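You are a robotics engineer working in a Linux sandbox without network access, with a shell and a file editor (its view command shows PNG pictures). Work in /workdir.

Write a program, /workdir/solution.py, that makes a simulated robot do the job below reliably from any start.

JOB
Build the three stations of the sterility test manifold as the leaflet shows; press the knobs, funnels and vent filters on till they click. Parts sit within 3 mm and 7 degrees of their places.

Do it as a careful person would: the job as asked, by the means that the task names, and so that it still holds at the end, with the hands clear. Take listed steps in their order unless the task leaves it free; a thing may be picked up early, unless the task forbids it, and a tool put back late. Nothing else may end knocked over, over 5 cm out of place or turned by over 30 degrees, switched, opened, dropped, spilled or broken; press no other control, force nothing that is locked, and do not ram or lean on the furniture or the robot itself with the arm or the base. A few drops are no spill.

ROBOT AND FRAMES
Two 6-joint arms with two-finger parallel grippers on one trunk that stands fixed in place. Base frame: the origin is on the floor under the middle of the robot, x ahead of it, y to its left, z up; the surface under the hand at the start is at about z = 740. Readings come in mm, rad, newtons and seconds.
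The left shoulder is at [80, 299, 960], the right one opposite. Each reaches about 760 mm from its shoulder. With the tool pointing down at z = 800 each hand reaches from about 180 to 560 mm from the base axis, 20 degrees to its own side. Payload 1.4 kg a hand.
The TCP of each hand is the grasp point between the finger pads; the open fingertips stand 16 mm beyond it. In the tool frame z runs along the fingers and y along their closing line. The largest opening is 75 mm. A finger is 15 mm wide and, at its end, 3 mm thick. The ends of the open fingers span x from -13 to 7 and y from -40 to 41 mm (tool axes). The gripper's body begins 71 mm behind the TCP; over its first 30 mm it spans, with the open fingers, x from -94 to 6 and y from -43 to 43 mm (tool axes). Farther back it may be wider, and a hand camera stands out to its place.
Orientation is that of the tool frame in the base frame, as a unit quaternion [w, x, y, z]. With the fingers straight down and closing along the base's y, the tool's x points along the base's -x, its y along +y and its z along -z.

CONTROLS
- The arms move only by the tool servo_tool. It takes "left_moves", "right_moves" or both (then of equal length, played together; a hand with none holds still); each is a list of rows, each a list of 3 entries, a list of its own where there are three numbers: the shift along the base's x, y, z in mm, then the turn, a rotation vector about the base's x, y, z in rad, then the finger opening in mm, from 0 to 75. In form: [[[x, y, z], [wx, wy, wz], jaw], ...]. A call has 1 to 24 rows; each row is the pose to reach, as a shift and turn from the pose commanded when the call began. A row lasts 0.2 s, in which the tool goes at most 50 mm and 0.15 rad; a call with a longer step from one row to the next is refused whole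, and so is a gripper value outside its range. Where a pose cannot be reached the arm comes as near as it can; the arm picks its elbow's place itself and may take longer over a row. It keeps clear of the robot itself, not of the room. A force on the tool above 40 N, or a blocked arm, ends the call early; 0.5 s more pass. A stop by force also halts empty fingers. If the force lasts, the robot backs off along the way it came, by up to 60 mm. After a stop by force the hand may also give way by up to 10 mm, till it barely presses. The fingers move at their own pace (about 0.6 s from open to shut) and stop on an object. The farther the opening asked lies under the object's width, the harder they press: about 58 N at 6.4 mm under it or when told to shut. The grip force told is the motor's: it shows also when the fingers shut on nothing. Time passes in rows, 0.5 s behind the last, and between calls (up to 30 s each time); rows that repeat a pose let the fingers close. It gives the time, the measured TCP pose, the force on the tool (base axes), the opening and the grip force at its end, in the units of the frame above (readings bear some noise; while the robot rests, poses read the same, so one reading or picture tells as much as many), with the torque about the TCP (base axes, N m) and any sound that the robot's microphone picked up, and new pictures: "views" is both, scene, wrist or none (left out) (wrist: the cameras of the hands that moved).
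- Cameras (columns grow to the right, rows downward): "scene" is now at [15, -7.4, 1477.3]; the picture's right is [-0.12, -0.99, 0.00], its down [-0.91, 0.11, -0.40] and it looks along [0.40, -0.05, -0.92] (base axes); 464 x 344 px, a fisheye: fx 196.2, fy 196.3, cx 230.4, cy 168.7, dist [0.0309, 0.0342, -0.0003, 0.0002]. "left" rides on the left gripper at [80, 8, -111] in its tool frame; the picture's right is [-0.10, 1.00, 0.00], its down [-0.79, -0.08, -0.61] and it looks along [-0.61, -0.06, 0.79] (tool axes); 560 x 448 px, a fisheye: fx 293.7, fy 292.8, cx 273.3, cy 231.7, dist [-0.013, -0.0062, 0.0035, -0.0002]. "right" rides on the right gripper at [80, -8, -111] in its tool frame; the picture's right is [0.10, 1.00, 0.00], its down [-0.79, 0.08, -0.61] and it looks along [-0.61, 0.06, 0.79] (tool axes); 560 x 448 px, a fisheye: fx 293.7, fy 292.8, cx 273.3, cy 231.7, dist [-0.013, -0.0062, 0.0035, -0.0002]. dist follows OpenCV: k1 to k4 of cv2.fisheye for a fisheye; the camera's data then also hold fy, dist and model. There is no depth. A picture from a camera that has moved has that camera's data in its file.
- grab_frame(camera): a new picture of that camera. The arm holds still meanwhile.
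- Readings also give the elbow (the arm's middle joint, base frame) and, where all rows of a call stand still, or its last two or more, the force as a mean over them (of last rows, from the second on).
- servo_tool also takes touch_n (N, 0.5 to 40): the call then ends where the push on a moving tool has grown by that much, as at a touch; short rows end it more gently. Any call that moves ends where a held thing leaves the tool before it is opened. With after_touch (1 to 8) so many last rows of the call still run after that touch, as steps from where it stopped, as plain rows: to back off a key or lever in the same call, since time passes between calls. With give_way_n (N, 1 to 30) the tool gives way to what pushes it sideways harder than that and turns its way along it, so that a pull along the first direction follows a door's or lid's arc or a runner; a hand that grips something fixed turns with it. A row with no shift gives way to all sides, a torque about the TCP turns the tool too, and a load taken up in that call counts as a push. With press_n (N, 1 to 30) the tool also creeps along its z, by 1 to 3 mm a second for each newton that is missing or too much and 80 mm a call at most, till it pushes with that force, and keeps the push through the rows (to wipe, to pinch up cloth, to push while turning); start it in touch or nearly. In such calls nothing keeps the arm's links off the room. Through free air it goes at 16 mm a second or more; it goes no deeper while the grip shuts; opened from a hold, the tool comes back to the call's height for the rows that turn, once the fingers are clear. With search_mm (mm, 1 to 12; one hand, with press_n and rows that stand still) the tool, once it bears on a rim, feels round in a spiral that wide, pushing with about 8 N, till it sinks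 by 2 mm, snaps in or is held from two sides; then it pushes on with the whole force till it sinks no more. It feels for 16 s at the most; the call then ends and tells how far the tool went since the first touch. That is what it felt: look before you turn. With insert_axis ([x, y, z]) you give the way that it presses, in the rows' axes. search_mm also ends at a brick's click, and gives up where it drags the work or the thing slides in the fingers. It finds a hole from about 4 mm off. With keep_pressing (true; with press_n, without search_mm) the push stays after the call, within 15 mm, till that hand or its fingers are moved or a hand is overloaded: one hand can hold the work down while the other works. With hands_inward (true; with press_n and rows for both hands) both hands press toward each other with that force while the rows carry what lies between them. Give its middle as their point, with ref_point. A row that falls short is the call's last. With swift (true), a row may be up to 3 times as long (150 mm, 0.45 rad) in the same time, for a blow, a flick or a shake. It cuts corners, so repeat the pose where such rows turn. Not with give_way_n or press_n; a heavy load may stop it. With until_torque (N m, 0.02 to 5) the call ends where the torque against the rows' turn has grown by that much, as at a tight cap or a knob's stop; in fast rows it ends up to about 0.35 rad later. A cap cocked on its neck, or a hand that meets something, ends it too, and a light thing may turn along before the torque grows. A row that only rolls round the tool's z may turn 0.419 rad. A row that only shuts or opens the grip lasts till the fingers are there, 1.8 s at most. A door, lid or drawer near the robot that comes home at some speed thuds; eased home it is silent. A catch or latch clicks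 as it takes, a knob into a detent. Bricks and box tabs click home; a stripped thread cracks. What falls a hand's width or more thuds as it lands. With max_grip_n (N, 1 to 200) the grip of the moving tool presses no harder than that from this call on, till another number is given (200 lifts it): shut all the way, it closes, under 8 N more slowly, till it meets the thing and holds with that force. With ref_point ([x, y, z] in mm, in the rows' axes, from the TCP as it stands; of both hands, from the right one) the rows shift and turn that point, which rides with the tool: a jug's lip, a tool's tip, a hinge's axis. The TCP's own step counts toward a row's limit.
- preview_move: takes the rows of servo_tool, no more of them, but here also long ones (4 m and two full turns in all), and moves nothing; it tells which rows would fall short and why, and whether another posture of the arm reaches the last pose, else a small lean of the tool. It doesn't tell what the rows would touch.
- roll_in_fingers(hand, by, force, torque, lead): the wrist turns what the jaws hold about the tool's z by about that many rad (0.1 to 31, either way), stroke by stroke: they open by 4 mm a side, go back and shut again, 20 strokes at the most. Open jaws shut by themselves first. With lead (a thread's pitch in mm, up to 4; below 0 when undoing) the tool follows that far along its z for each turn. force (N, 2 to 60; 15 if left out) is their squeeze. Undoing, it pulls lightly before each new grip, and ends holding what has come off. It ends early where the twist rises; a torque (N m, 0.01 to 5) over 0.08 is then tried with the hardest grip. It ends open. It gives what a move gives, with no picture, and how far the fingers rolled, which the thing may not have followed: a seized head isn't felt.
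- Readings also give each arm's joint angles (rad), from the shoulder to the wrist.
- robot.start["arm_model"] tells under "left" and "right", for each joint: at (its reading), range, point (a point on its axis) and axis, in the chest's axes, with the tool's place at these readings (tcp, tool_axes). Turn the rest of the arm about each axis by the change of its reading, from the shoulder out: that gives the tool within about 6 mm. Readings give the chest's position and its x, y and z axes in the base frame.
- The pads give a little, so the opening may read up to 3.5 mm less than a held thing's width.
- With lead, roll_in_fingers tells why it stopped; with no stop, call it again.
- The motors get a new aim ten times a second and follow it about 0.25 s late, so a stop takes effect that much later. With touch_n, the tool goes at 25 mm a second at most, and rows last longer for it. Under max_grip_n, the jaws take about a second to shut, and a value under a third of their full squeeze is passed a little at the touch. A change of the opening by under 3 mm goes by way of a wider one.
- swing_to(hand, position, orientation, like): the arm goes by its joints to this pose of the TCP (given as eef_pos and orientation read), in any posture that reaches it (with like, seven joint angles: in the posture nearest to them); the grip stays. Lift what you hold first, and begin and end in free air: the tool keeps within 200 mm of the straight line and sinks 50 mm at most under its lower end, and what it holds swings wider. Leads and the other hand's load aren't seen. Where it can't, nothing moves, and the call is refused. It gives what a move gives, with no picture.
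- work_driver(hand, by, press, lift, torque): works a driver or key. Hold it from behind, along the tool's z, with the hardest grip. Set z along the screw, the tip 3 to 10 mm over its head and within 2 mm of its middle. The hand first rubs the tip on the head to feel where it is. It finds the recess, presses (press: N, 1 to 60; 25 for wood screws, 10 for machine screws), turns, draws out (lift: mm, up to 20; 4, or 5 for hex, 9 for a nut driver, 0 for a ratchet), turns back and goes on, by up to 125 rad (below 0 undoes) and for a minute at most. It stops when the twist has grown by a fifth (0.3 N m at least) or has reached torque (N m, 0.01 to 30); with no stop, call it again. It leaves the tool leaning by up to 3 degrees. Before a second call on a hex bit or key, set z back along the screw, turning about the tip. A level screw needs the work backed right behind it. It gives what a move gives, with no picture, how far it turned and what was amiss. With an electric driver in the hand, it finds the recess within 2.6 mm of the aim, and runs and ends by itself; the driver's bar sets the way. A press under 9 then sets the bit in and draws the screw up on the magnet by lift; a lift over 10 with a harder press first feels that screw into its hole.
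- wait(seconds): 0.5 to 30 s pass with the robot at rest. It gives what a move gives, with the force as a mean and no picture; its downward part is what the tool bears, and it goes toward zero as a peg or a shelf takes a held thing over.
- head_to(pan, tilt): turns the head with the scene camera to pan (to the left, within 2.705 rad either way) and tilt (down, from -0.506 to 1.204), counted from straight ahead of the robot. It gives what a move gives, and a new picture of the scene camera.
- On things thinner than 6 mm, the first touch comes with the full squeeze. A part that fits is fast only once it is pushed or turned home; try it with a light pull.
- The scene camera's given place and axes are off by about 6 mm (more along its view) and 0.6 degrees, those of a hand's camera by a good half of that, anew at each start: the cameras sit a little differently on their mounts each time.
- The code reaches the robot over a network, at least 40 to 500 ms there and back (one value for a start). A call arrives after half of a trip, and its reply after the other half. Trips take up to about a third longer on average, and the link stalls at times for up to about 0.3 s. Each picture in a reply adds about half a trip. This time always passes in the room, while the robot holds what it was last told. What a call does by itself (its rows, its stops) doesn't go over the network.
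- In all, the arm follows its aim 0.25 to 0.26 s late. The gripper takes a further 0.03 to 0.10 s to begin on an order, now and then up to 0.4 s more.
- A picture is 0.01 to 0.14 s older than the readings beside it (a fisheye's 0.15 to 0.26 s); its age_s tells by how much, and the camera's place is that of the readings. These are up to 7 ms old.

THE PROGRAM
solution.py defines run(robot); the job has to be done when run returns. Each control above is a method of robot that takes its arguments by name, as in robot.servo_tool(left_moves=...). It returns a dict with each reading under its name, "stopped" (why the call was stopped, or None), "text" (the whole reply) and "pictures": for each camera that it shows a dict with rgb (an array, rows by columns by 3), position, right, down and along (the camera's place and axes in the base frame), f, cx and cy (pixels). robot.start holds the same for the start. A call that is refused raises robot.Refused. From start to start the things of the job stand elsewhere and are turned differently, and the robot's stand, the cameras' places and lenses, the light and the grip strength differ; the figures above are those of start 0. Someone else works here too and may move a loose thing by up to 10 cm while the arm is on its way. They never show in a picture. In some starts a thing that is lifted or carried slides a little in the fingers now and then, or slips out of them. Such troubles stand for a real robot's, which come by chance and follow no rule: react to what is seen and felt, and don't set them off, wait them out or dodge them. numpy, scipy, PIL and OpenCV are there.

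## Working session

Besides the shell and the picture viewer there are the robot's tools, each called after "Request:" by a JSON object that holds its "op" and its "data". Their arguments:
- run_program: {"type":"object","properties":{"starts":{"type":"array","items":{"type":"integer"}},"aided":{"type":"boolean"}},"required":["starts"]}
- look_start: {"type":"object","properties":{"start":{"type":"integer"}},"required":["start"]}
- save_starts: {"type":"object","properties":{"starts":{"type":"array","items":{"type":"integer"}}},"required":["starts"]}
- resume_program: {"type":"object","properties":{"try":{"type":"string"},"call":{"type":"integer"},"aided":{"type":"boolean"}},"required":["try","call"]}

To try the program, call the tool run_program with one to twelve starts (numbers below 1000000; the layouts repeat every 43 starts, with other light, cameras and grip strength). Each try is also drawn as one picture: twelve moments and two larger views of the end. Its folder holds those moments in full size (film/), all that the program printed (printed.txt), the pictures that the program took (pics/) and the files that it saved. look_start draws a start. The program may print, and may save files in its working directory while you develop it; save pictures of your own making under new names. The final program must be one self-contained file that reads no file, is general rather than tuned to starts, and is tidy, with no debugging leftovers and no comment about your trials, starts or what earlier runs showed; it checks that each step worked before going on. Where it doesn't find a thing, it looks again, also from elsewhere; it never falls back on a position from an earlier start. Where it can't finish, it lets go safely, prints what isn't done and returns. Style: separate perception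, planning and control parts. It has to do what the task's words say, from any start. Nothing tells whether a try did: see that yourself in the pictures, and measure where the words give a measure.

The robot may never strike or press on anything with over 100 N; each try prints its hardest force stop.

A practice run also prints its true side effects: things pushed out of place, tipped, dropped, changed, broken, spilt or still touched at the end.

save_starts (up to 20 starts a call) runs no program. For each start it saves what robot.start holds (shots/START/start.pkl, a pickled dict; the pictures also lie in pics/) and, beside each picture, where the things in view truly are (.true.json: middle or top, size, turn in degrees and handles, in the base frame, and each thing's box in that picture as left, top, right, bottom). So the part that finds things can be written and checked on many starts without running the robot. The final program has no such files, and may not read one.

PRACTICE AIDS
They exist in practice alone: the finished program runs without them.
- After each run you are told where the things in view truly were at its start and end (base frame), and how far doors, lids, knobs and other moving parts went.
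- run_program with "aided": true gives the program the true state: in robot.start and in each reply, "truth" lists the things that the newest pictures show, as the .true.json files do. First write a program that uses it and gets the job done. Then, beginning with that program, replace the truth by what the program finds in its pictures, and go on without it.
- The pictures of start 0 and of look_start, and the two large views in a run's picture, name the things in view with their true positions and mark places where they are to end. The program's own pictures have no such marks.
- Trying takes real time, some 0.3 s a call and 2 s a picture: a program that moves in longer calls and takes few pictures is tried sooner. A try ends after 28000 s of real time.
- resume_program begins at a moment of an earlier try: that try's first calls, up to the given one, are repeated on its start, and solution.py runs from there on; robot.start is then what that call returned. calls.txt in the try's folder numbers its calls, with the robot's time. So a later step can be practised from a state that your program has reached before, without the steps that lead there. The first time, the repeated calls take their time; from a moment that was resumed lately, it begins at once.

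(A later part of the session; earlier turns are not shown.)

View /workdir/v/a.png

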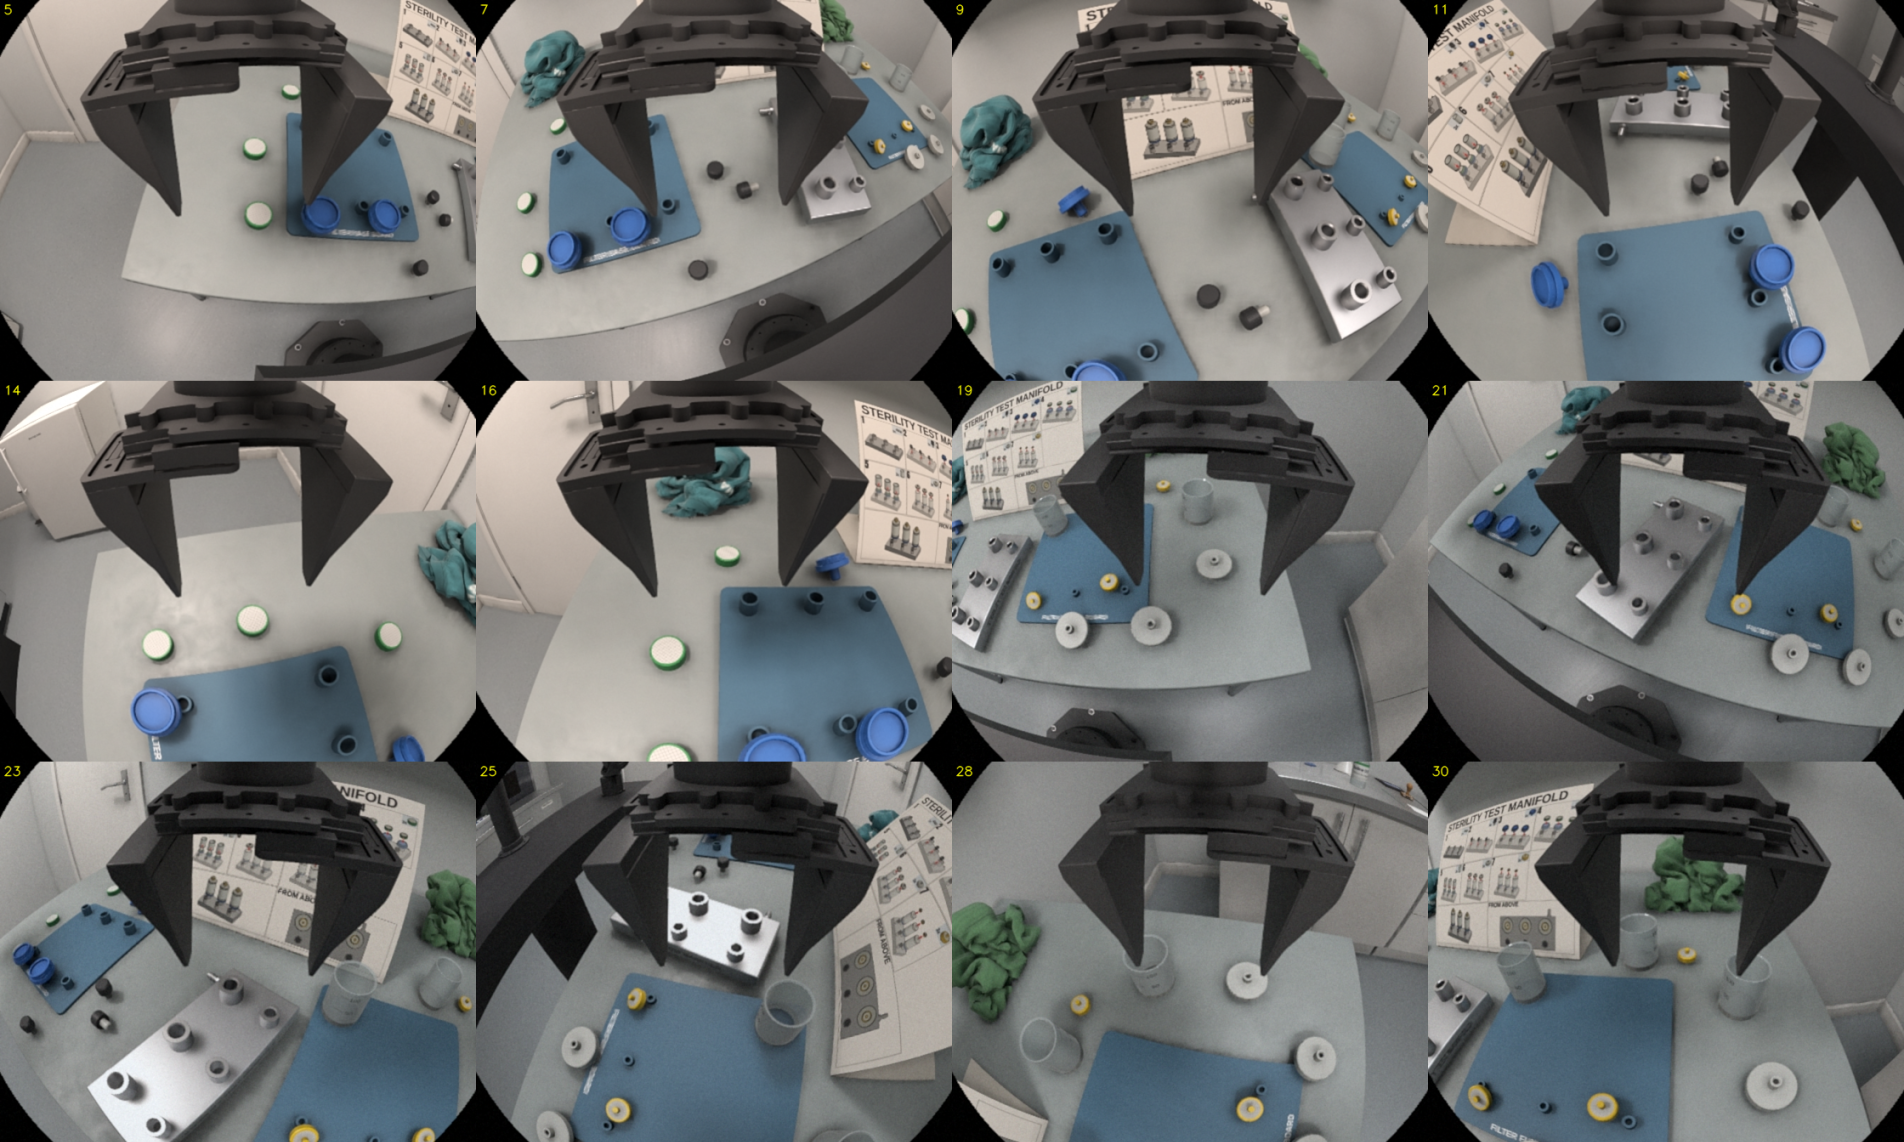

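View /workdir/v/b.png

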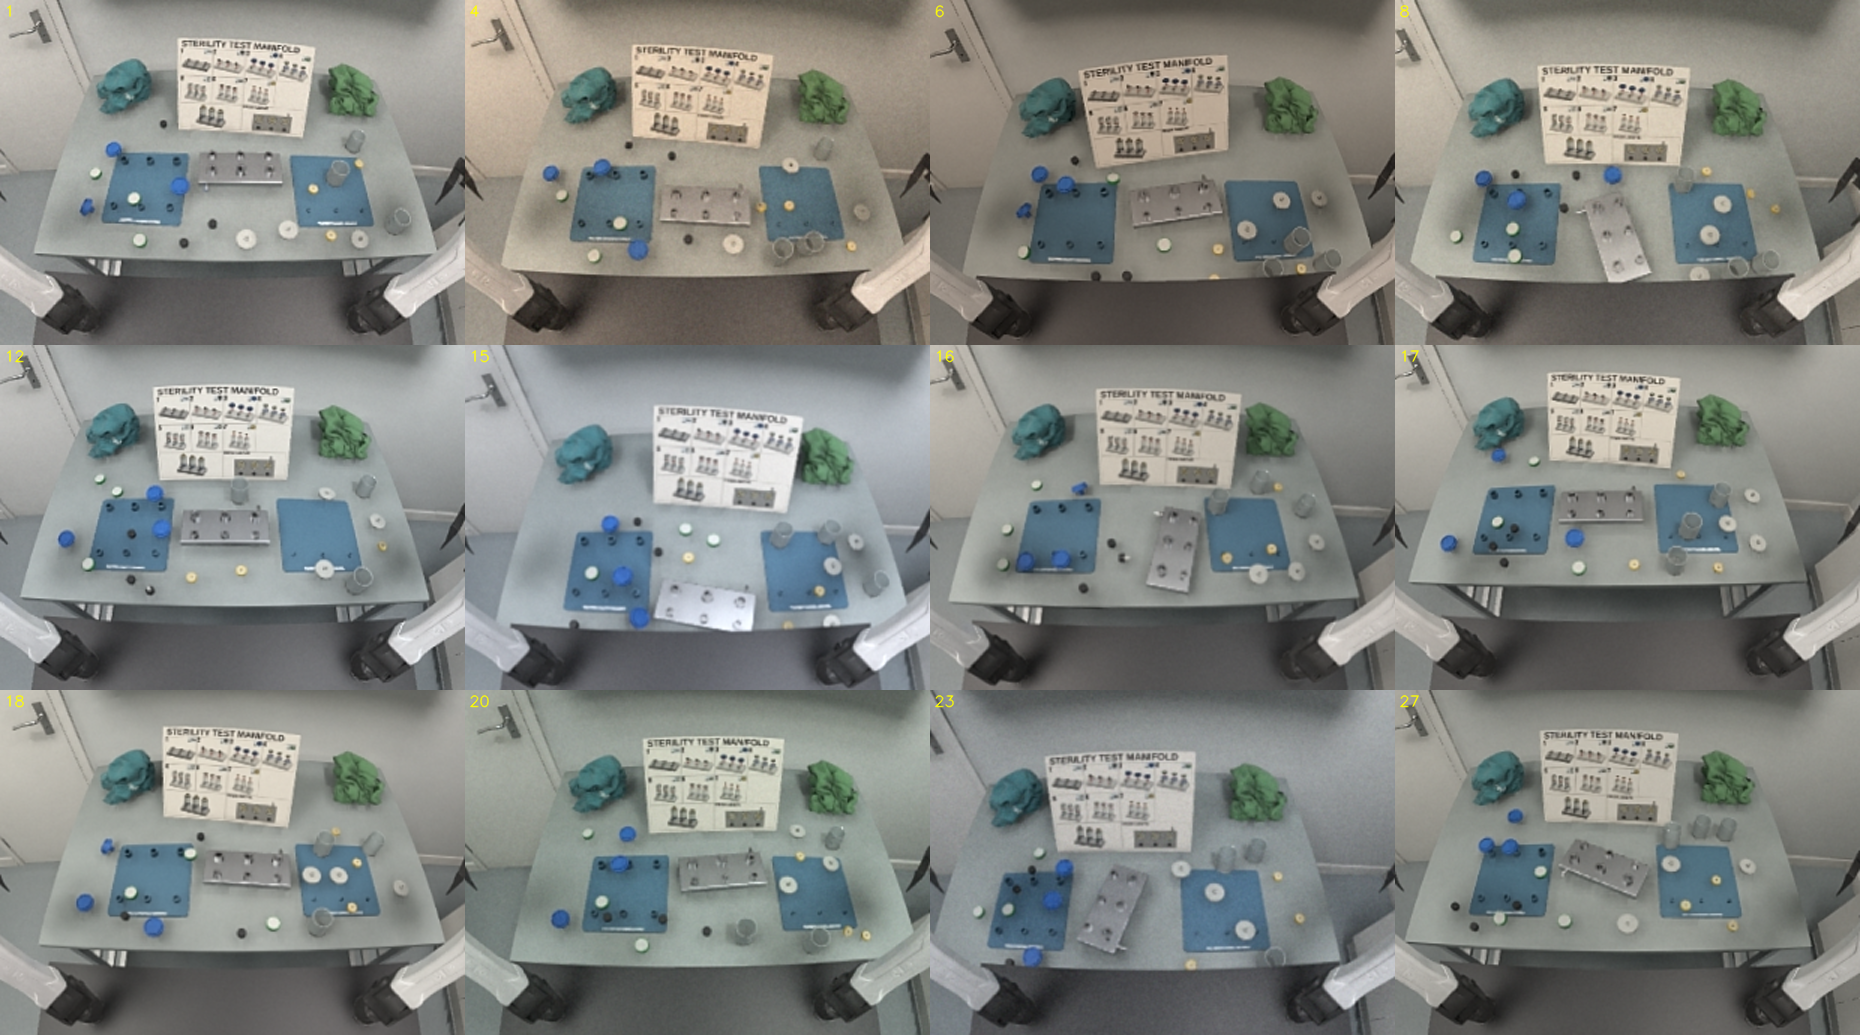

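```bash
cd /workdir/dev; wc -l src/*.py *.py; cat src/a_geometry.py src/b_shapes.py
```

```text
    87 src/a_geometry.py
   204 src/b_shapes.py
   238 src/c_view.py
   100 src/d_arm.py
    54 src/f_world.py
   164 src/g_plan.py
   112 src/h_control.py
   207 src/i_job.py
    39 arm1.py
    44 arm2.py
    21 ba0.py
    42 ba1.py
     7 ba2.py
    29 ba3.py
    15 ba4.py
    21 ba5.py
    35 ba6.py
     6 build.py
    13 cam0.py
    34 ctl0.py
    23 devba.py
    67 devkit.py
     8 f0.py
    16 f1.py
    46 f2.py
     5 g0.py
     9 g1.py
     8 g2.py
     7 g3.py
    21 k0.py
     6 k1.py
    15 k2.py
    54 kin.py
    25 lay.py
    52 lib.py
    32 p0.py
    20 s0.py
     6 s1.py
    21 s2.py
    15 s3.py
    20 t0.py
    31 t1.py
     9 view.py
  1988 total
"""Builds the three stations of the sterility test manifold.

The leaflet's order is kept: knobs, filter bases, membranes, funnels, lids, vent filters.
Perception fits the known outlines of the parts to the hand cameras' pictures, planning chooses
reachable and collision-free hand poses, and control carries them out and checks each step.
Lengths are in mm and angles in rad; poses are 4 x 4 matrices.
"""
import itertools
from dataclasses import dataclass, field

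import cv2
import numpy as np

# ======================================================================================
# Geometry
# ======================================================================================

UP = np.array([0.0, 0.0, 1.0])
DEG = np.pi / 180
TABLE = 740.0
SIDE = {"left": 1.0, "right": -1.0}


def norm(v):
    return np.linalg.norm(v, axis=-1)


def unit(v):
    v = np.asarray(v, float)
    return v / (norm(v)[..., None] + 1e-12)


def wrap(angle):
    return (angle + np.pi) % (2 * np.pi) - np.pi


def rot(vector):
    return cv2.Rodrigues(np.array(vector, float))[0]


def rotvec(matrix):
    return cv2.Rodrigues(np.array(matrix, float))[0].ravel()


def angle_between(a, b):
    return float(np.arctan2(norm(np.cross(a, b)), np.dot(a, b)))


def turn_onto(a, b):
    """The least rotation that takes direction a to direction b."""
    axis = np.cross(a, b)
    if norm(axis) < 1e-9:
        axis = np.cross(a, [0.6, 0.8, 0.1])
    return rot(unit(axis) * angle_between(a, b))


def pose(rotation=None, position=(0, 0, 0)):
    matrix = np.eye(4)
    if rotation is not None:
        matrix[:3, :3] = rotation
    matrix[:3, 3] = position
    return matrix


def inv(matrix):
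    return pose(matrix[:3, :3].T, -matrix[:3, :3].T @ matrix[:3, 3])


def apply(matrix, points):
    return np.asarray(points, float) @ matrix[:3, :3].T + matrix[:3, 3]


def shifted(matrix, shift):
    return pose(matrix[:3, :3], matrix[:3, 3] + shift)


def turned(matrix, rotation, about):
    return pose(rotation @ matrix[:3, :3], about + rotation @ (matrix[:3, 3] - about))


def nudged(matrix, twist):
    """The pose shifted by twist[:3] and turned about its own origin by twist[3:]."""
    return pose(rot(twist[3:]) @ matrix[:3, :3], matrix[:3, 3] + twist[:3])


def twist_between(start, end):
    return np.r_[end[:3, 3] - start[:3, 3], rotvec(end[:3, :3] @ start[:3, :3].T)]
# ======================================================================================
# Perception: shapes
# ======================================================================================


class Shape:
    """The edges that a thing shows and the solids that hide edges, in the thing's own frame.

    rings: (x, y, z, radius) circles; tubes: (x, y, z0, z1, outer, inner) upright solids whose
    flanks are edges too; lines: pairs of points; hulls: convex solids as rows (normal, offset).
    """

    def __init__(self, rings=(), tubes=(), lines=(), hulls=(), spacing=2.0):
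        self.tubes = np.array(tubes, float).reshape(-1, 6)
        self.hulls = [np.array(hull, float) for hull in hulls]
        points, tangents = [np.zeros((0, 3))], [np.zeros((0, 3))]
        for x, y, z, radius in rings:
            a = np.linspace(0, 2 * np.pi, max(14, int(2 * np.pi * radius / spacing)), endpoint=False)
            points.append(np.c_[x + radius * np.cos(a), y + radius * np.sin(a), z + 0 * a])
            tangents.append(np.c_[-np.sin(a), np.cos(a), 0 * a])
        for start, end in np.array(lines, float).reshape(-1, 2, 3):
            count = max(2, int(norm(end - start) / spacing / 1.5))
            points.append(start + (np.arange(count)[:, None] + 0.5) / count * (end - start))
            tangents.append(np.tile(unit(end - start), (count, 1)))
        self.points, self.tangents = np.vstack(points), np.vstack(tangents)
        self.flanks = np.array([(x, y, z, outer, side) for x, y, z0, z1, outer, _ in self.tubes
                                for z in np.arange(z0 + 1.5, z1 - 1, spacing * 0.75)
                                for side in (-1, 1)]).reshape(-1, 5)

    def edges(self, eye):
        """Points and tangents of all edges for an eye at this place, hidden ones included."""
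        centre, radius, side = self.flanks[:, :3], self.flanks[:, 3], self.flanks[:, 4]
        to_eye = eye[:2] - centre[:, :2]
        a = np.arctan2(to_eye[:, 1], to_eye[:, 0]) + side * np.arccos(np.minimum(1, radius / (norm(to_eye) + 1e-9)))
        flank = centre + radius[:, None] * np.c_[np.cos(a), np.sin(a), 0 * a]
        return np.vstack([self.points, flank]), np.vstack([self.tangents, np.tile(UP, (len(flank), 1))])

    def hides(self, eye, points, margin):
        """Which points the solids, grown by the margin, hide from the eye."""
        ray = points - eye
        ray = np.where(np.abs(ray) < 1e-9, 1e-9, ray)
        hidden = np.zeros(len(points), bool)
        if len(self.tubes):
            x, y, z0, z1, outer, inner = self.tubes.T[:, :, None]
            ta, tb = (z0 - margin - eye[2]) / ray[:, 2], (z1 + margin - eye[2]) / ray[:, 2]
            t0, t1 = np.maximum(np.minimum(ta, tb), 0), np.minimum(np.maximum(ta, tb), 1)
            a = ray[:, 0] ** 2 + ray[:, 1] ** 2
            b = (eye[0] - x) * ray[:, 0] + (eye[1] - y) * ray[:, 1]
            c = (eye[0] - x) ** 2 + (eye[1] - y) ** 2
            first, nearest, last = (a * t * t + 2 * b * t + c for t in (t0, np.clip(-b / a, t0, t1), t1))
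            in_wall = (inner == 0) | (np.maximum(first, last) > np.maximum(inner - margin, 0) ** 2)
            hidden |= ((t0 < t1) & (nearest < (outer + margin) ** 2) & in_wall).any(0)
        for hull in self.hulls:
            rate = hull[:, :3] @ ray.T
            t = (hull[:, 3] + margin - hull[:, :3] @ eye)[:, None] / np.where(np.abs(rate) < 1e-9, 1e-9, rate)
            hidden |= np.where(rate < 0, t, 0).max(0).clip(0) < np.where(rate >= 0, t, 1).min(0).clip(None, 1)
        return hidden

    def distance(self, points):
        """Distance of points from the solids, with bores counted as filled."""
        nearest = np.full(points.shape[:-1], np.inf)
        for x, y, z0, z1, outer, _ in self.tubes:
            out = np.hypot(points[..., 0] - x, points[..., 1] - y) - outer
            over = np.abs(points[..., 2] - (z0 + z1) / 2) - (z1 - z0) / 2
            nearest = np.minimum(nearest, np.where((out > 0) & (over > 0), np.hypot(out, over), np.maximum(out, over)))
        for hull in self.hulls:
            nearest = np.minimum(nearest, (points @ hull[:, :3].T - hull[:, 3]).max(-1))
        return nearest


@dataclass(eq=False)
class Body:
    """A shape at a pose."""
    shape: Shape
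    pose: np.ndarray

    @property
    def place(self):
        return self.pose[:3, 3]

    @property
    def axis(self):
        return self.pose[:3, 2]

    def hides(self, eye, points, margin):
        back = inv(self.pose)
        return self.shape.hides(apply(back, eye), apply(back, points), margin)

    def distance(self, points):
        return self.shape.distance(apply(inv(self.pose), points))


def box_hull(low, high):
    return np.c_[np.vstack([-np.eye(3), np.eye(3)]), np.r_[-np.array(low, float), high]]


def lathe(rings, tubes, spacing):
    return Shape([(0, 0, *ring) for ring in rings], [(0, 0, *tube) for tube in tubes], spacing=spacing)


@dataclass(eq=False)
class Kind:
    """A sort of part. Its frame has the origin in the middle of its lower end and z along its axis."""
    name: str
    shape: Shape
    radius: float   # of the band that the fingers hold
    middle: float   # height of the middle of that band
    hold: float     # height at which fingers from above pinch it
    seat: tuple     # y and z of its origin in the manifold's frame once it is mounted
    depth: float    # how far it enters its seat
    clicks: bool


class Part(Body):
    """One of the parts to be mounted."""

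    def __init__(self, kind, at):
        super().__init__(kind.shape, at)
        self.kind = kind

    @property
    def centre(self):
        return self.place + self.kind.middle * self.axis

    @property
    def tilt(self):
        return angle_between(self.axis, UP)


KNOB = Kind("valve knob", lathe(
    [(31, 10.15), (29, 12.15), (15.3, 12.15), (0.5, 5.2)],
    [(0, 15.3, 5.7, 0), (15.3, 29, 12.15, 0), (29, 31, 10.15, 0)], 1.2),
    radius=12.15, middle=22.5, hold=21.5, seat=(-47.7, 30.0), depth=15.0, clicks=True)
BASE = Kind("filter base", lathe(
    [(37, 24), (37, 20.4), (33, 20.4), (28.5, 24), (28.5, 27.5), (20, 27.5), (0.5, 7.25)],
    [(0, 20, 7.75, 0), (20, 28.5, 27.5, 0), (28.5, 33, 24, 0), (33, 37, 24, 20.4)], 2.5),
    radius=27.5, middle=24.2, hold=22.0, seat=(10.7, 32.0), depth=20.0, clicks=False)
MEMBRANE = Kind("membrane disc", lathe(
    [(14, 17.3), (13, 19.7), (0, 19.7)],
    [(0, 13, 19.7, 0), (13, 14, 17.3, 0)], 1.5),
    radius=19.7, middle=7.0, hold=9.5, seat=(10.7, 65.0), depth=4.0, clicks=False)
FUNNEL = Kind("filter funnel", lathe(
    [(68, 27.5), (68, 24.7), (8.6, 27.5), (0, 27.5)],
    [(0, 8.6, 27.5, 24.7), (8.6, 68, 27.5, 24.7)], 2.0),
    radius=27.5, middle=34.0, hold=46.0, seat=(10.7, 60.5), depth=8.5, clicks=True)
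LID = Kind("funnel lid", lathe(
    [(0, 24), (7.5, 27.3), (15.6, 27.3), (16.6, 6.3), (25, 6.3), (24.5, 2.7)],
    [(0, 7.5, 24, 0), (7.5, 15.6, 27.3, 0), (16.6, 25, 6.3, 2.7)], 1.5),
    radius=27.3, middle=11.5, hold=12.0, seat=(10.7, 121.0), depth=7.5, clicks=False)
VENT = Kind("vent filter", lathe(
    [(8.85, 14), (16.4, 14), (17.5, 11), (17.5, 3.3), (24, 3.3)],
    [(0, 8.85, 2.6, 0), (8.85, 16.4, 14, 0), (17.5, 24, 3.3, 0)], 1.2),
    radius=14.0, middle=12.6, hold=11.0, seat=(10.7, 137.5), depth=8.5, clicks=True)
KINDS = (KNOB, BASE, MEMBRANE, FUNNEL, LID, VENT)
SITS_ON = {MEMBRANE: BASE, FUNNEL: BASE, LID: FUNNEL, VENT: LID}
STATIONS = (-85.7, 0.0, 85.7)
SOCKETS = ((10.7, 52.0, 15.0, 8.2, 1.6), (-47.7, 45.1, 11.56, 5.94, 0.3))  # y, top, radius, bore, chamfer


def rectangle(left, right, front, back, height, corner=0.0):
    return ([((x, front + corner, height), (x, back - corner, height)) for x in (left, right)]
            + [((left + corner, y, height), (right - corner, y, height)) for y in (front, back)])


def manifold_shape():
    rings, tubes = [], []
    for x, (y, top, radius, bore, chamfer) in itertools.product(STATIONS, SOCKETS):
        rings += [(x, y, top, radius), (x, y, 28, radius), (x, y, top, bore + chamfer), (x, y, top - chamfer, bore)]
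        tubes.append((x, y, 28, top, radius, bore + chamfer))
    lines = (rectangle(-125, 125, -65.5, 43, 0) + rectangle(-125, 125, -65.5, 43, 26.6)
             + rectangle(-123.6, 123.6, -64.1, 41.6, 28))
    hulls = [box_hull((-125, -65.5, 0), (125, 43, 26.6)), box_hull((-123.6, -64.1, 0), (123.6, 41.6, 28)),
             box_hull((98, 43, 8), (112, 69, 20))]
    return Shape(rings, tubes, lines, hulls, 2.5)


def board_shape(rows):
    """A board with rows of three holders, each row given as x, top, radius and bore."""
    rings, tubes = [], []
    for (x, top, radius, bore), y in itertools.product(rows, (-85, 0, 85)):
        rings += [(x, y, top, radius), (x, y, top, bore), (x, y, 6, radius)]
        tubes.append((x, y, 6, top, radius, bore))
    lines = rectangle(-125, 125, -119.5, 119.5, 6, 12) + rectangle(-125, 125, -119.5, 119.5, 0, 12)
    return Shape(rings, tubes, lines, [box_hull((-125, -119.5, 0), (125, 119.5, 6))], 3.5)


MANIFOLD = manifold_shape()
BOARDS = {"left": board_shape([(-75, 22, 9.7, 6.6), (85.7, 27, 11.7, 8.1)]), "right": board_shape([(-75.5, 15, 6, 3)])}


def gripper_shapes(side, opening):
    """The edges of the fingers, and the solids of the gripper, in the tool frame."""
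    lines, hulls = [], [box_hull((-94, -50, -200), (8, 50, -63))]
    for finger in (-1, 1):
        mirror, shift = np.array([1, finger * side, 1]), np.array([0, opening / 2, 0])
        heel = -71.2 if finger > 0 else -64.05
        edges = [((6.34, 3.56, 7.4), (6.34, 7.09, -12.6)), ((6.34, 7.09, -12.6), (6.34, 23, -50.9)),
                 ((-13.58, 0, 5.4), (-43.64, 0, -40.6)), ((6.34, 23, heel), (-25, 23, heel))]
        lines += list((np.array(edges + 3 * [((5.91, 0, 14.3), (5.91, 2.5, 14.3))]) + shift) * mirror)
        for outer, low, high in (((0, 0.985, 0.174, 4.8), -12.6, 14.3), ((0, 0.924, 0.384, 1.7), heel, -12.6)):
            faces = np.array([outer, (0, 1, 0, 23), (0, -1, 0, 0), (1, 0, 0, 6.34), (-0.837, 0, 0.547, 14.3),
                              (0, 0, -1, -low), (0, 0, 1, high)])
            hulls.append(np.c_[faces[:, :3] * mirror, faces[:, 3] + faces[:, :3] @ shift])
    return Shape(lines=lines, spacing=1.0), Shape(hulls=hulls)
```

```bash
cd /workdir/dev; cat src/c_view.py src/d_arm.py src/f_world.py
```

```text
# ======================================================================================
# Perception: pictures and outline fitting
# ======================================================================================


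class View:
    """A fisheye picture with the pose of its camera."""

    BINS = 8

    def __init__(self, picture):
        self.rgb = np.ascontiguousarray(picture["rgb"], dtype=np.uint8)
        self.focal = np.array([picture["f"], picture["fy"]], float)
        self.centre = np.array([picture["cx"], picture["cy"]], float)
        self.dist = np.array(picture["dist"], float)
        u, _, vt = np.linalg.svd(np.c_[picture["right"], picture["down"], picture["along"]])
        self.pose = pose(u @ vt, picture["position"])
        self.arm, self.joints, self.screens = None, None, []
        red, green, blue = cv2.split(255 * (self.rgb.astype(np.float32) / 255) ** 0.7)
        self.tones = cv2.merge([cv2.GaussianBlur(0.3 * red + 0.59 * green + 0.11 * blue, (0, 0), 0.6),
                                cv2.GaussianBlur(0.6 * (red - green), (0, 0), 0.9),
                                cv2.GaussianBlur(0.6 * blue - 0.3 * (red + green), (0, 0), 0.9)])
        self._ridges = {}

    @property
    def eye(self):
        return self.pose[:3, 3]

    def project(self, points):
        local = (points - self.eye) @ self.pose[:3, :3]
        off = np.hypot(local[..., 0], local[..., 1]) + 1e-9
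        angle = np.arctan2(off, local[..., 2])
        a2, k = np.minimum(angle * angle, 2.0), self.dist
        bent = angle * (1 + a2 * (k[0] + a2 * (k[1] + a2 * (k[2] + a2 * k[3]))))
        return self.centre + self.focal * local[..., :2] * (bent / off)[..., None]

    def rays(self, pixels):
        flat = (np.asarray(pixels, float) - self.centre) / self.focal
        bent = norm(flat) + 1e-9
        angle, k = bent, self.dist
        for _ in range(8):
            a2 = np.minimum(angle * angle, 2.0)
            angle = bent / (1 + a2 * (k[0] + a2 * (k[1] + a2 * (k[2] + a2 * k[3]))))
        local = np.concatenate([flat * (np.sin(angle) / bent)[..., None], np.cos(angle)[..., None]], -1)
        return local @ self.pose[:3, :3].T

    def on_level(self, pixels, height):
        ray = self.rays(pixels)
        return self.eye + ray * ((height - self.eye[2]) / np.minimum(ray[..., 2], -1e-3))[..., None]

    def covers(self, pixels, border=4):
        rows, columns = self.rgb.shape[:2]
        inside = (pixels >= border).all(-1) & (pixels < np.array([columns, rows]) - 1 - border).all(-1)
        return inside & (norm(pixels - [columns / 2, rows / 2]) < 0.53 * columns - border)

    def sample(self, image, pixels):
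        pixels = np.asarray(pixels, np.float32)
        if not pixels.size:
            return np.zeros(pixels.shape[:-1] + image.shape[2:], image.dtype)
        grid = pixels.reshape(-1, pixels.shape[-2], 2)
        values = cv2.remap(image, grid, None, cv2.INTER_LINEAR, borderMode=cv2.BORDER_REPLICATE)
        return values.reshape(pixels.shape[:-1] + image.shape[2:])

    def ridges(self, width):
        """For each edge direction, a map of how much a pixel looks like lying near such an edge."""
        if width not in self._ridges:
            dx, dy = (cv2.Sobel(self.tones, -1, *order, scale=0.125) for order in ((1, 0), (0, 1)))
            xx, yy, xy = (cv2.GaussianBlur((a * b).sum(2), (0, 0), 0.7) for a, b in ((dx, dx), (dy, dy), (dx, dy)))
            strength = np.sqrt(np.hypot(xx - yy, 2 * xy))
            strength = np.maximum(strength - 0.7 * cv2.GaussianBlur(strength, (0, 0), 2.0) - 0.3, 0)
            strength, facing = strength / (strength + 1.5), np.arctan2(2 * xy, xx - yy)
            maps = []
            for k in range(self.BINS):
                along = strength * np.maximum(np.cos(facing - np.float32(2 * np.pi * k / self.BINS)), 0) ** 3
                along = cv2.dilate(along, cv2.getStructuringElement(cv2.MORPH_ELLIPSE, (2 * width + 1,) * 2))
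                along = cv2.GaussianBlur(along, (0, 0), 0.4 + 0.5 * width)
                maps.append(along - 0.7 * cv2.blur(along, (8 * width + 9,) * 2))
            self._ridges[width] = np.pad(np.array(maps)[:, 2:-2, 2:-2], ((0, 0), (2, 2), (2, 2)))
        return self._ridges[width]

    def ridge_values(self, pixels, normals, width):
        maps = self.ridges(width)
        bins = np.round(np.arctan2(normals[..., 1], normals[..., 0]) / np.pi * self.BINS).astype(np.int32) % self.BINS
        column = (pixels[..., 0] + 0.5).astype(np.int32).clip(0, maps.shape[2] - 1)
        row = (pixels[..., 1] + 0.5).astype(np.int32).clip(0, maps.shape[1] - 1)
        return maps.ravel()[(bins * maps.shape[1] + row) * maps.shape[2] + column]

    def edge_peaks(self, pixels, normals, reach, keep=4):
        """Offsets along each normal of the strongest edges that cross it, and how sure each is."""
        steps = np.arange(-reach - 1.5, reach + 1.6, 0.5)
        line = pixels[:, None] + steps[None, :, None] * normals[:, None]
        along = (normals[:, ::-1] * [1, -1])[:, None]
        before, middle, after = (self.sample(self.tones, line + side * along) for side in (-1.3, 0, 1.3))
        profile = (before + middle + after) / 3
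        slope = norm(profile[:, 2:] - profile[:, :-2])
        slope = cv2.blur(slope, (3, 1))
        sideways = norm(after - before)[:, 2:-2] / 2.6
        left, top, right = slope[:, :-2], slope[:, 1:-1], slope[:, 2:]
        strength = np.where((top > left) & (top >= right) & (sideways < 0.7 * top), top, 0)
        place = steps[2:-2] + 0.25 * (right - left) / np.maximum(2 * top - left - right, 1e-6)
        best = np.argsort(-strength, axis=1)[:, :keep]
        strength = np.maximum(np.take_along_axis(strength, best, 1) - 1.2, 0)
        return np.take_along_axis(place, best, 1).clip(-reach - 2, reach + 2), strength / (strength + 3.0)


class Outline:
    """The edge points of a body that a view should show."""

    def __init__(self, view, body, others=()):
        self.view, self.body = view, body
        eye = apply(inv(body.pose), view.eye)
        local, tangents = body.shape.edges(eye)
        points = apply(body.pose, local)
        pixels = view.project(points)
        along = view.project(points + 0.2 * tangents @ body.pose[:3, :3].T) - pixels
        index = np.flatnonzero(view.covers(pixels) & (norm(along) * norm(points - view.eye) > 0.03 * view.focal[0]))
        index = index[~body.shape.hides(eye, local[index], -0.15)]
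        for other in others:
            if other is not body and len(index):
                index = index[~other.hides(view.eye, points[index], -0.2)]
        for screen in view.screens:
            index = index[~screen.hides(np.zeros(3), apply(inv(view.pose), points[index]), 0.3)]
        self.index, self.local, self.pixels = index, local[index], pixels[index]
        self.normals = unit(along[index])[:, ::-1] * [-1, 1]

    def __len__(self):
        return len(self.index)

    def find_edges(self, reach):
        self.peaks, self.sureness = self.view.edge_peaks(self.pixels, self.normals, reach)

    def misses(self, blur):
        """For each point: how far the matching edge lies along its normal, and the match's weight."""
        moved = ((self.view.project(apply(self.body.pose, self.local)) - self.pixels) * self.normals).sum(1)
        gaps = self.peaks - moved[:, None]
        weights = self.sureness * np.exp(-0.5 * (gaps / blur) ** 2)
        total = weights.sum(1)
        return (weights * gaps).sum(1) / (total + 1e-9), total / (total + 0.25)

    def slopes(self, about):
        """Pixels that each point moves along its normal for a twist of the body about a point."""
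        points = apply(self.body.pose, self.local)
        moved = self.view.project(points + 0.01 * np.eye(3)[:, None]) - self.view.project(points)
        rate = (moved * self.normals).sum(2).T / 0.01
        return np.c_[rate, np.cross(points - about, rate)]


def spread(shift, turn):
    """Covariance of a twist from the standard deviations of its shift and its turn."""
    return np.diag(np.r_[np.broadcast_to(shift, 3), np.broadcast_to(turn, 3)] ** 2.0)


class Fit:
    """Moves one view or one body until the outlines of the bodies lie on the edges of the views."""

    PIXEL_NOISE = 1.6

    def __init__(self, free, covariance, views, bodies, others=()):
        self.free, self.views, self.bodies, self.others = free, views, bodies, (*bodies, *others)
        self.prior, self.prior_covariance = free.pose.copy(), covariance + spread(1e-3, 1e-5)
        self.covariance, self.score, self.count = self.prior_covariance, 0.0, 0
        self.sign = -1 if isinstance(free, View) else 1

    def outlines(self):
        found = [Outline(view, body, dict.fromkeys(self.others)) for view in self.views for body in self.bodies]
        return [outline for outline in found if len(outline)]

    def surprise(self):
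        """Squared standard deviations between the pose and where it was expected."""
        twist = twist_between(self.prior, self.free.pose)
        return float(twist @ np.linalg.solve(self.prior_covariance, twist))

    def refine(self, blurs=(2.0, 1.2, 0.8)):
        stiffness = np.linalg.inv(self.prior_covariance)
        self.score, self.count, outlines = 0.0, 0, []
        for blur in blurs:
            outlines = self.outlines()
            for outline in outlines:
                outline.find_edges(np.ceil(3 * blur))
            slopes = [self.sign * outline.slopes(self.free.pose[:3, 3]) for outline in outlines]
            for _ in range(4):
                normal, pull = stiffness.copy(), stiffness @ twist_between(self.free.pose, self.prior)
                for outline, slope in zip(outlines, slopes):
                    miss, weight = outline.misses(blur)
                    weighted = slope.T * (weight / (self.PIXEL_NOISE * max(blur, 1)) ** 2)
                    normal, pull = normal + weighted @ slope, pull + weighted @ miss
                self.covariance = np.linalg.inv(normal)
                self.free.pose = nudged(self.free.pose, 1.3 * self.covariance @ pull)
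        if outlines:
            weights = np.concatenate([outline.misses(0.7)[1] for outline in outlines])
            self.score, self.count = float(weights.mean()), len(weights)
        return self

    def guesses(self, keep):
        """The most promising distinct poses among many drawn from the prior."""
        view = self.views[0]
        outlines = [outline for outline in self.outlines() if outline.view is view]
        if not outlines:
            return []
        every = sum(map(len, outlines)) // 130 + 1
        points = np.vstack([apply(outline.body.pose, outline.local) for outline in outlines])[::every]
        normals = np.vstack([outline.normals for outline in outlines])[::every]
        pixels, root = view.project(points), np.linalg.cholesky(self.prior_covariance)
        flow = np.array([view.project(points + self.sign * 0.01 * (mode[:3] + np.cross(mode[3:], points - self.prior[:3, 3])))
                         - pixels for mode in root.T]).reshape(6, -1) / 0.01
        sizes = np.linalg.svd(flow, compute_uv=False) / np.sqrt(len(points))
        if sizes[0] < 1.2:
            return []
        flow, pixels, dice = flow.astype(np.float32), pixels.astype(np.float32), np.random.default_rng(0)

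        def best_of(draws, width, count):
            marks = np.concatenate([
                view.ridge_values(pixels + (part.astype(np.float32) @ flow).reshape(len(part), -1, 2), normals, width).mean(1)
                for part in np.array_split(draws, len(draws) // 2000 + 1)]) - 0.001 * (draws ** 2).sum(1)
            draws, chosen = draws[np.argsort(-marks)[:3000]], []
            while len(draws) and len(chosen) < count:
                chosen.append(draws[0])
                draws = draws[norm((draws - draws[0]) @ scale) > 3]
            return np.array(chosen)

        scale = np.linalg.cholesky(flow.astype(float) @ flow.T / len(points) + 1e-3 * np.eye(6))
        jitter = np.linalg.cholesky(np.linalg.inv(scale @ scale.T / 1.5 ** 2 + 4 * np.eye(6)))
        draws = 1.2 * dice.standard_normal((int(np.clip(12 * np.prod(1 + sizes / 1.5), 500, 60000)), 6))
        draws = best_of(draws, 2, 30)
        for width, count in ((2, 15), (1, keep)):
            draws = np.repeat(draws, 120, axis=0)
            draws = best_of(draws + dice.standard_normal(draws.shape) @ jitter.T, width, count)
        return [nudged(self.prior, root @ draw) for draw in draws]

    def search(self, keep=3):
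        """Refines from the prior and from the best guesses, and keeps the best result."""
        results = []
        for guess in [self.prior, *self.guesses(keep)]:
            self.free.pose = guess
            self.refine()
            results.append((self.score * min(1, self.count / 30) - 0.002 * self.surprise(), self.free.pose))
        self.free.pose = max(results, key=lambda result: result[0])[1]
        return self.refine((0.8,))
# ======================================================================================
# Planning: the arms' kinematics
# ======================================================================================

DOWN = np.diag([-1.0, 1.0, -1.0])


def facing(heading, lean):
    """The tool's orientation with the fingers leaning from straight down toward a heading."""
    return rot(heading * UP) @ rot([0, -lean, 0]) @ DOWN


class Arm:
    """One arm as its motors read it, with the small errors by which the true hand differs from that.

    There is an error twist before each joint, one of the tool, and a last one for the play of the moment.
    """

    LINKS = np.array([(60, 300, 960), (20, 0, 0), (0, 0, 264), (-60, 0, 245), (0, 0, 74), (0, 0, 0),
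                      (44, 0, 166.3), (0, 0, 0)])
    LOW = np.array([-2.58, -1.536, 0.45, -1.536, 0.035, -2.059])
    HIGH = np.array([2.58, 2.059, 3.054, 1.536, 3.107, 2.059])
    ZERO = np.array([0, 0, 0, 0, np.pi / 2, 0])
    ERROR_SIZES = np.array([(6.5, 6.5, 6.5, 0.45, 0.45, 0.3), (0.5, 0.5, 0.5, 0.15, 0.5, 0.15),
                            (0.5, 0.5, 1.5, 0.15, 0.35, 0.15), (0.5, 0.5, 1.5, 0.15, 2.6, 0.15),
                            (0.5, 0.5, 1.3, 1.3, 0.15, 0.15), (0.5, 0.5, 0.5, 0.15, 0.15, 1.9),
                            (1.0, 1.0, 1.0, 0.25, 0.25, 0.25), (0.9, 0.9, 0.9, 0.15, 0.15, 0.15)]
                           ) * [1, 1, 1, DEG, DEG, DEG]

    def __init__(self, name):
        self.name, self.side = name, SIDE[name]
        side = self.side
        self.links = self.LINKS * [1, side, 1]
        self.axes = np.array([(0, 0, -side), (0, 1, 0), (0, 1, 0), (0, 1, 0), (-side, 0, 0), (0, 0, -side)])
        self.errors = np.zeros((8, 6))
        along = unit([-0.609, -0.06 * side, 0.791])
        down = unit(np.cross(along, [-0.098 * side, 0.995, 0]))
        self.camera = pose(np.c_[np.cross(down, along), down, along], [80.4, 8.2 * side, -111.1])

    def frames(self, joints, errors):
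        """The frames in which the six joints turn, and the tool frame."""
        frame, found = pose(), []
        turns = np.vstack([self.axes * (joints - self.ZERO)[:, None], np.zeros((2, 3))])
        for link, error, turn in zip(self.links, errors, turns):
            found.append(frame @ pose(rot(error[3:]), link + error[:3]))
            frame = found[-1] @ pose(rot(turn))
        return found

    def as_read(self, joints):
        return self.frames(joints, 0 * self.errors)[-1]

    def tool(self, joints):
        return self.frames(joints, self.errors)[-1]

    def error_slopes(self, joints, point):
        """The twist of the hand about a point for a change of each error."""
        columns = []
        for frame in self.frames(joints, self.errors):
            axes = frame[:3, :3].T
            columns += [np.c_[axes, 0 * axes], np.c_[np.cross(axes, point - frame[:3, 3]), axes]]
        return np.vstack(columns).T

    def jacobian(self, joints, point):
        return np.einsum("ijk,jk->ij", self.error_slopes(joints, point).reshape(6, 8, 6)[:, :6, 3:], self.axes)

    def solve_as_read(self, poses):
        """The joint angles of an error-free arm for any number of tool poses."""
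        x, z = poses[..., :3, 0], poses[..., :3, 2]
        wrist = poses[..., :3, 3] - 44 * x - 166.3 * z - self.links[0]
        out = unit(wrist * [1, 1, 0])
        across = np.cross(UP, out)
        pitch = np.arctan2((z * out).sum(-1), z[..., 2]) % (2 * np.pi)
        swing = np.arcsin((z * across).sum(-1).clip(-1, 1))
        far, high = norm(wrist[..., :2]) - 74 * np.sin(pitch) - 20, wrist[..., 2] - 74 * np.cos(pitch)
        upper, fore = 264.0, np.hypot(245, 60)
        bend = np.arccos(((far ** 2 + high ** 2 - upper ** 2 - fore ** 2) / (2 * upper * fore)).clip(-1, 1))
        shoulder = np.arctan2(far, high) - np.arctan2(fore * np.sin(bend), upper + fore * np.cos(bend))
        elbow = bend + np.arctan2(60, 245)
        roll = np.arctan2((x * across).sum(-1), (poses[..., :3, 1] * across).sum(-1))
        return np.stack([-self.side * np.arctan2(out[..., 1], out[..., 0]), shoulder, elbow, pitch - shoulder - elbow,
                         np.pi / 2 + self.side * swing, -self.side * roll], -1)

    def solve_roughly(self, poses):
        """The joint readings for any number of true tool poses, allowing for the largest errors only."""
        foot = pose(None, self.links[0]) @ inv(self.frames(self.ZERO, self.errors)[0])
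        return self.solve_as_read(foot @ poses) - np.r_[0, (self.errors[1:6, 3:] * self.axes[1:]).sum(1)]

    def solve(self, goal):
        """The joint readings that bring the true tool to a pose, or as near as the joints allow."""
        joints = self.within_limits(self.solve_roughly(goal))
        for _ in range(3):
            now = self.tool(joints)
            joints = self.within_limits(joints + np.linalg.solve(self.jacobian(joints, now[:3, 3]), twist_between(now, goal)))
        return joints

    def within_limits(self, joints):
        return np.clip(joints, self.LOW + 0.005, self.HIGH - 0.005)

    def leeway(self, joints):
        return np.minimum(joints - self.LOW, self.HIGH - joints).min(-1)
# ======================================================================================
# Perception: what stands where
# ======================================================================================


class World:
    """Where the things are, and a Kalman filter over the arms' errors and the manifold's place."""

    def __init__(self, arms):
        self.arms = arms
        self.manifold = Body(MANIFOLD, pose(None, (400, 0, TABLE)))
        self.boards, self.scenery, self.loose, self.mounted = [], [], [], []
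        sizes = np.r_[Arm.ERROR_SIZES.ravel(), Arm.ERROR_SIZES.ravel(), 10, 10, 3 * DEG]
        self.covariance = np.diag(sizes ** 2)
        self.drift = np.diag(np.r_[0.03 * sizes[:-3], 0.3, 0.3, 0.1 * DEG] ** 2)

    def seated(self, kind, station):
        return Part(kind, self.manifold.pose @ pose(None, (station, *kind.seat)))

    def built(self):
        return [self.manifold] + [self.seated(*seat) for seat in self.mounted]

    def things(self):
        return self.built() + self.boards + self.scenery + self.loose

    def register(self, view, slack=0.0):
        """Fits a hand's view to the manifold, which may have moved by the slack, and learns from the result."""
        arm, centre = view.arm, self.manifold.place
        columns = 48 * self.arms.index(arm) + np.arange(48)
        covariance = self.covariance + self.drift
        covariance[columns[-6:]] = covariance[:, columns[-6:]] = arm.errors[-1] = 0
        covariance[columns[-6:], columns[-6:]] = Arm.ERROR_SIZES[-1] ** 2
        covariance[-3:, -3:] += np.diag([slack, slack, slack / 120]) ** 2
        view.pose = arm.tool(view.joints) @ arm.camera
        slopes = np.zeros((6, len(covariance)))
        slopes[:, columns] = arm.error_slopes(view.joints, view.eye)
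        slopes[:, -3:] = -np.c_[np.eye(6)[:, :2], np.r_[np.cross(UP, view.eye - centre), UP]]
        built = self.built()
        firm = [body for body in built if body.shape not in (MEMBRANE.shape, LID.shape, VENT.shape)]
        fit = Fit(view, slopes @ covariance @ slopes.T, [view], firm, built + self.loose).search()
        note(f"register pic {view.number} score {fit.score:.2f} n {fit.count} surprise {fit.surprise():.1f}", tw(twist_between(fit.prior, view.pose)))  #D
        if fit.count < 80 or fit.score < 0.36 or fit.surprise() > 45:
            view.pose = fit.prior
            return False
        gain = covariance @ slopes.T @ np.linalg.inv(fit.prior_covariance)
        change = gain @ twist_between(fit.prior, view.pose)
        self.covariance = covariance - gain @ (fit.prior_covariance - fit.covariance) @ gain.T
        for each, errors in zip(self.arms, change[:-3].reshape(2, 8, 6)):
            each.errors += errors
        moved = nudged(self.manifold.pose, np.r_[change[-3:-1], 0, 0, 0, change[-1]])
        view.pose = moved @ inv(self.manifold.pose) @ view.pose
        self.manifold.pose = moved
        arm.errors[-1] += twist_between(pose(), inv(arm.tool(view.joints)) @ view.pose @ inv(arm.camera))
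        return True
```

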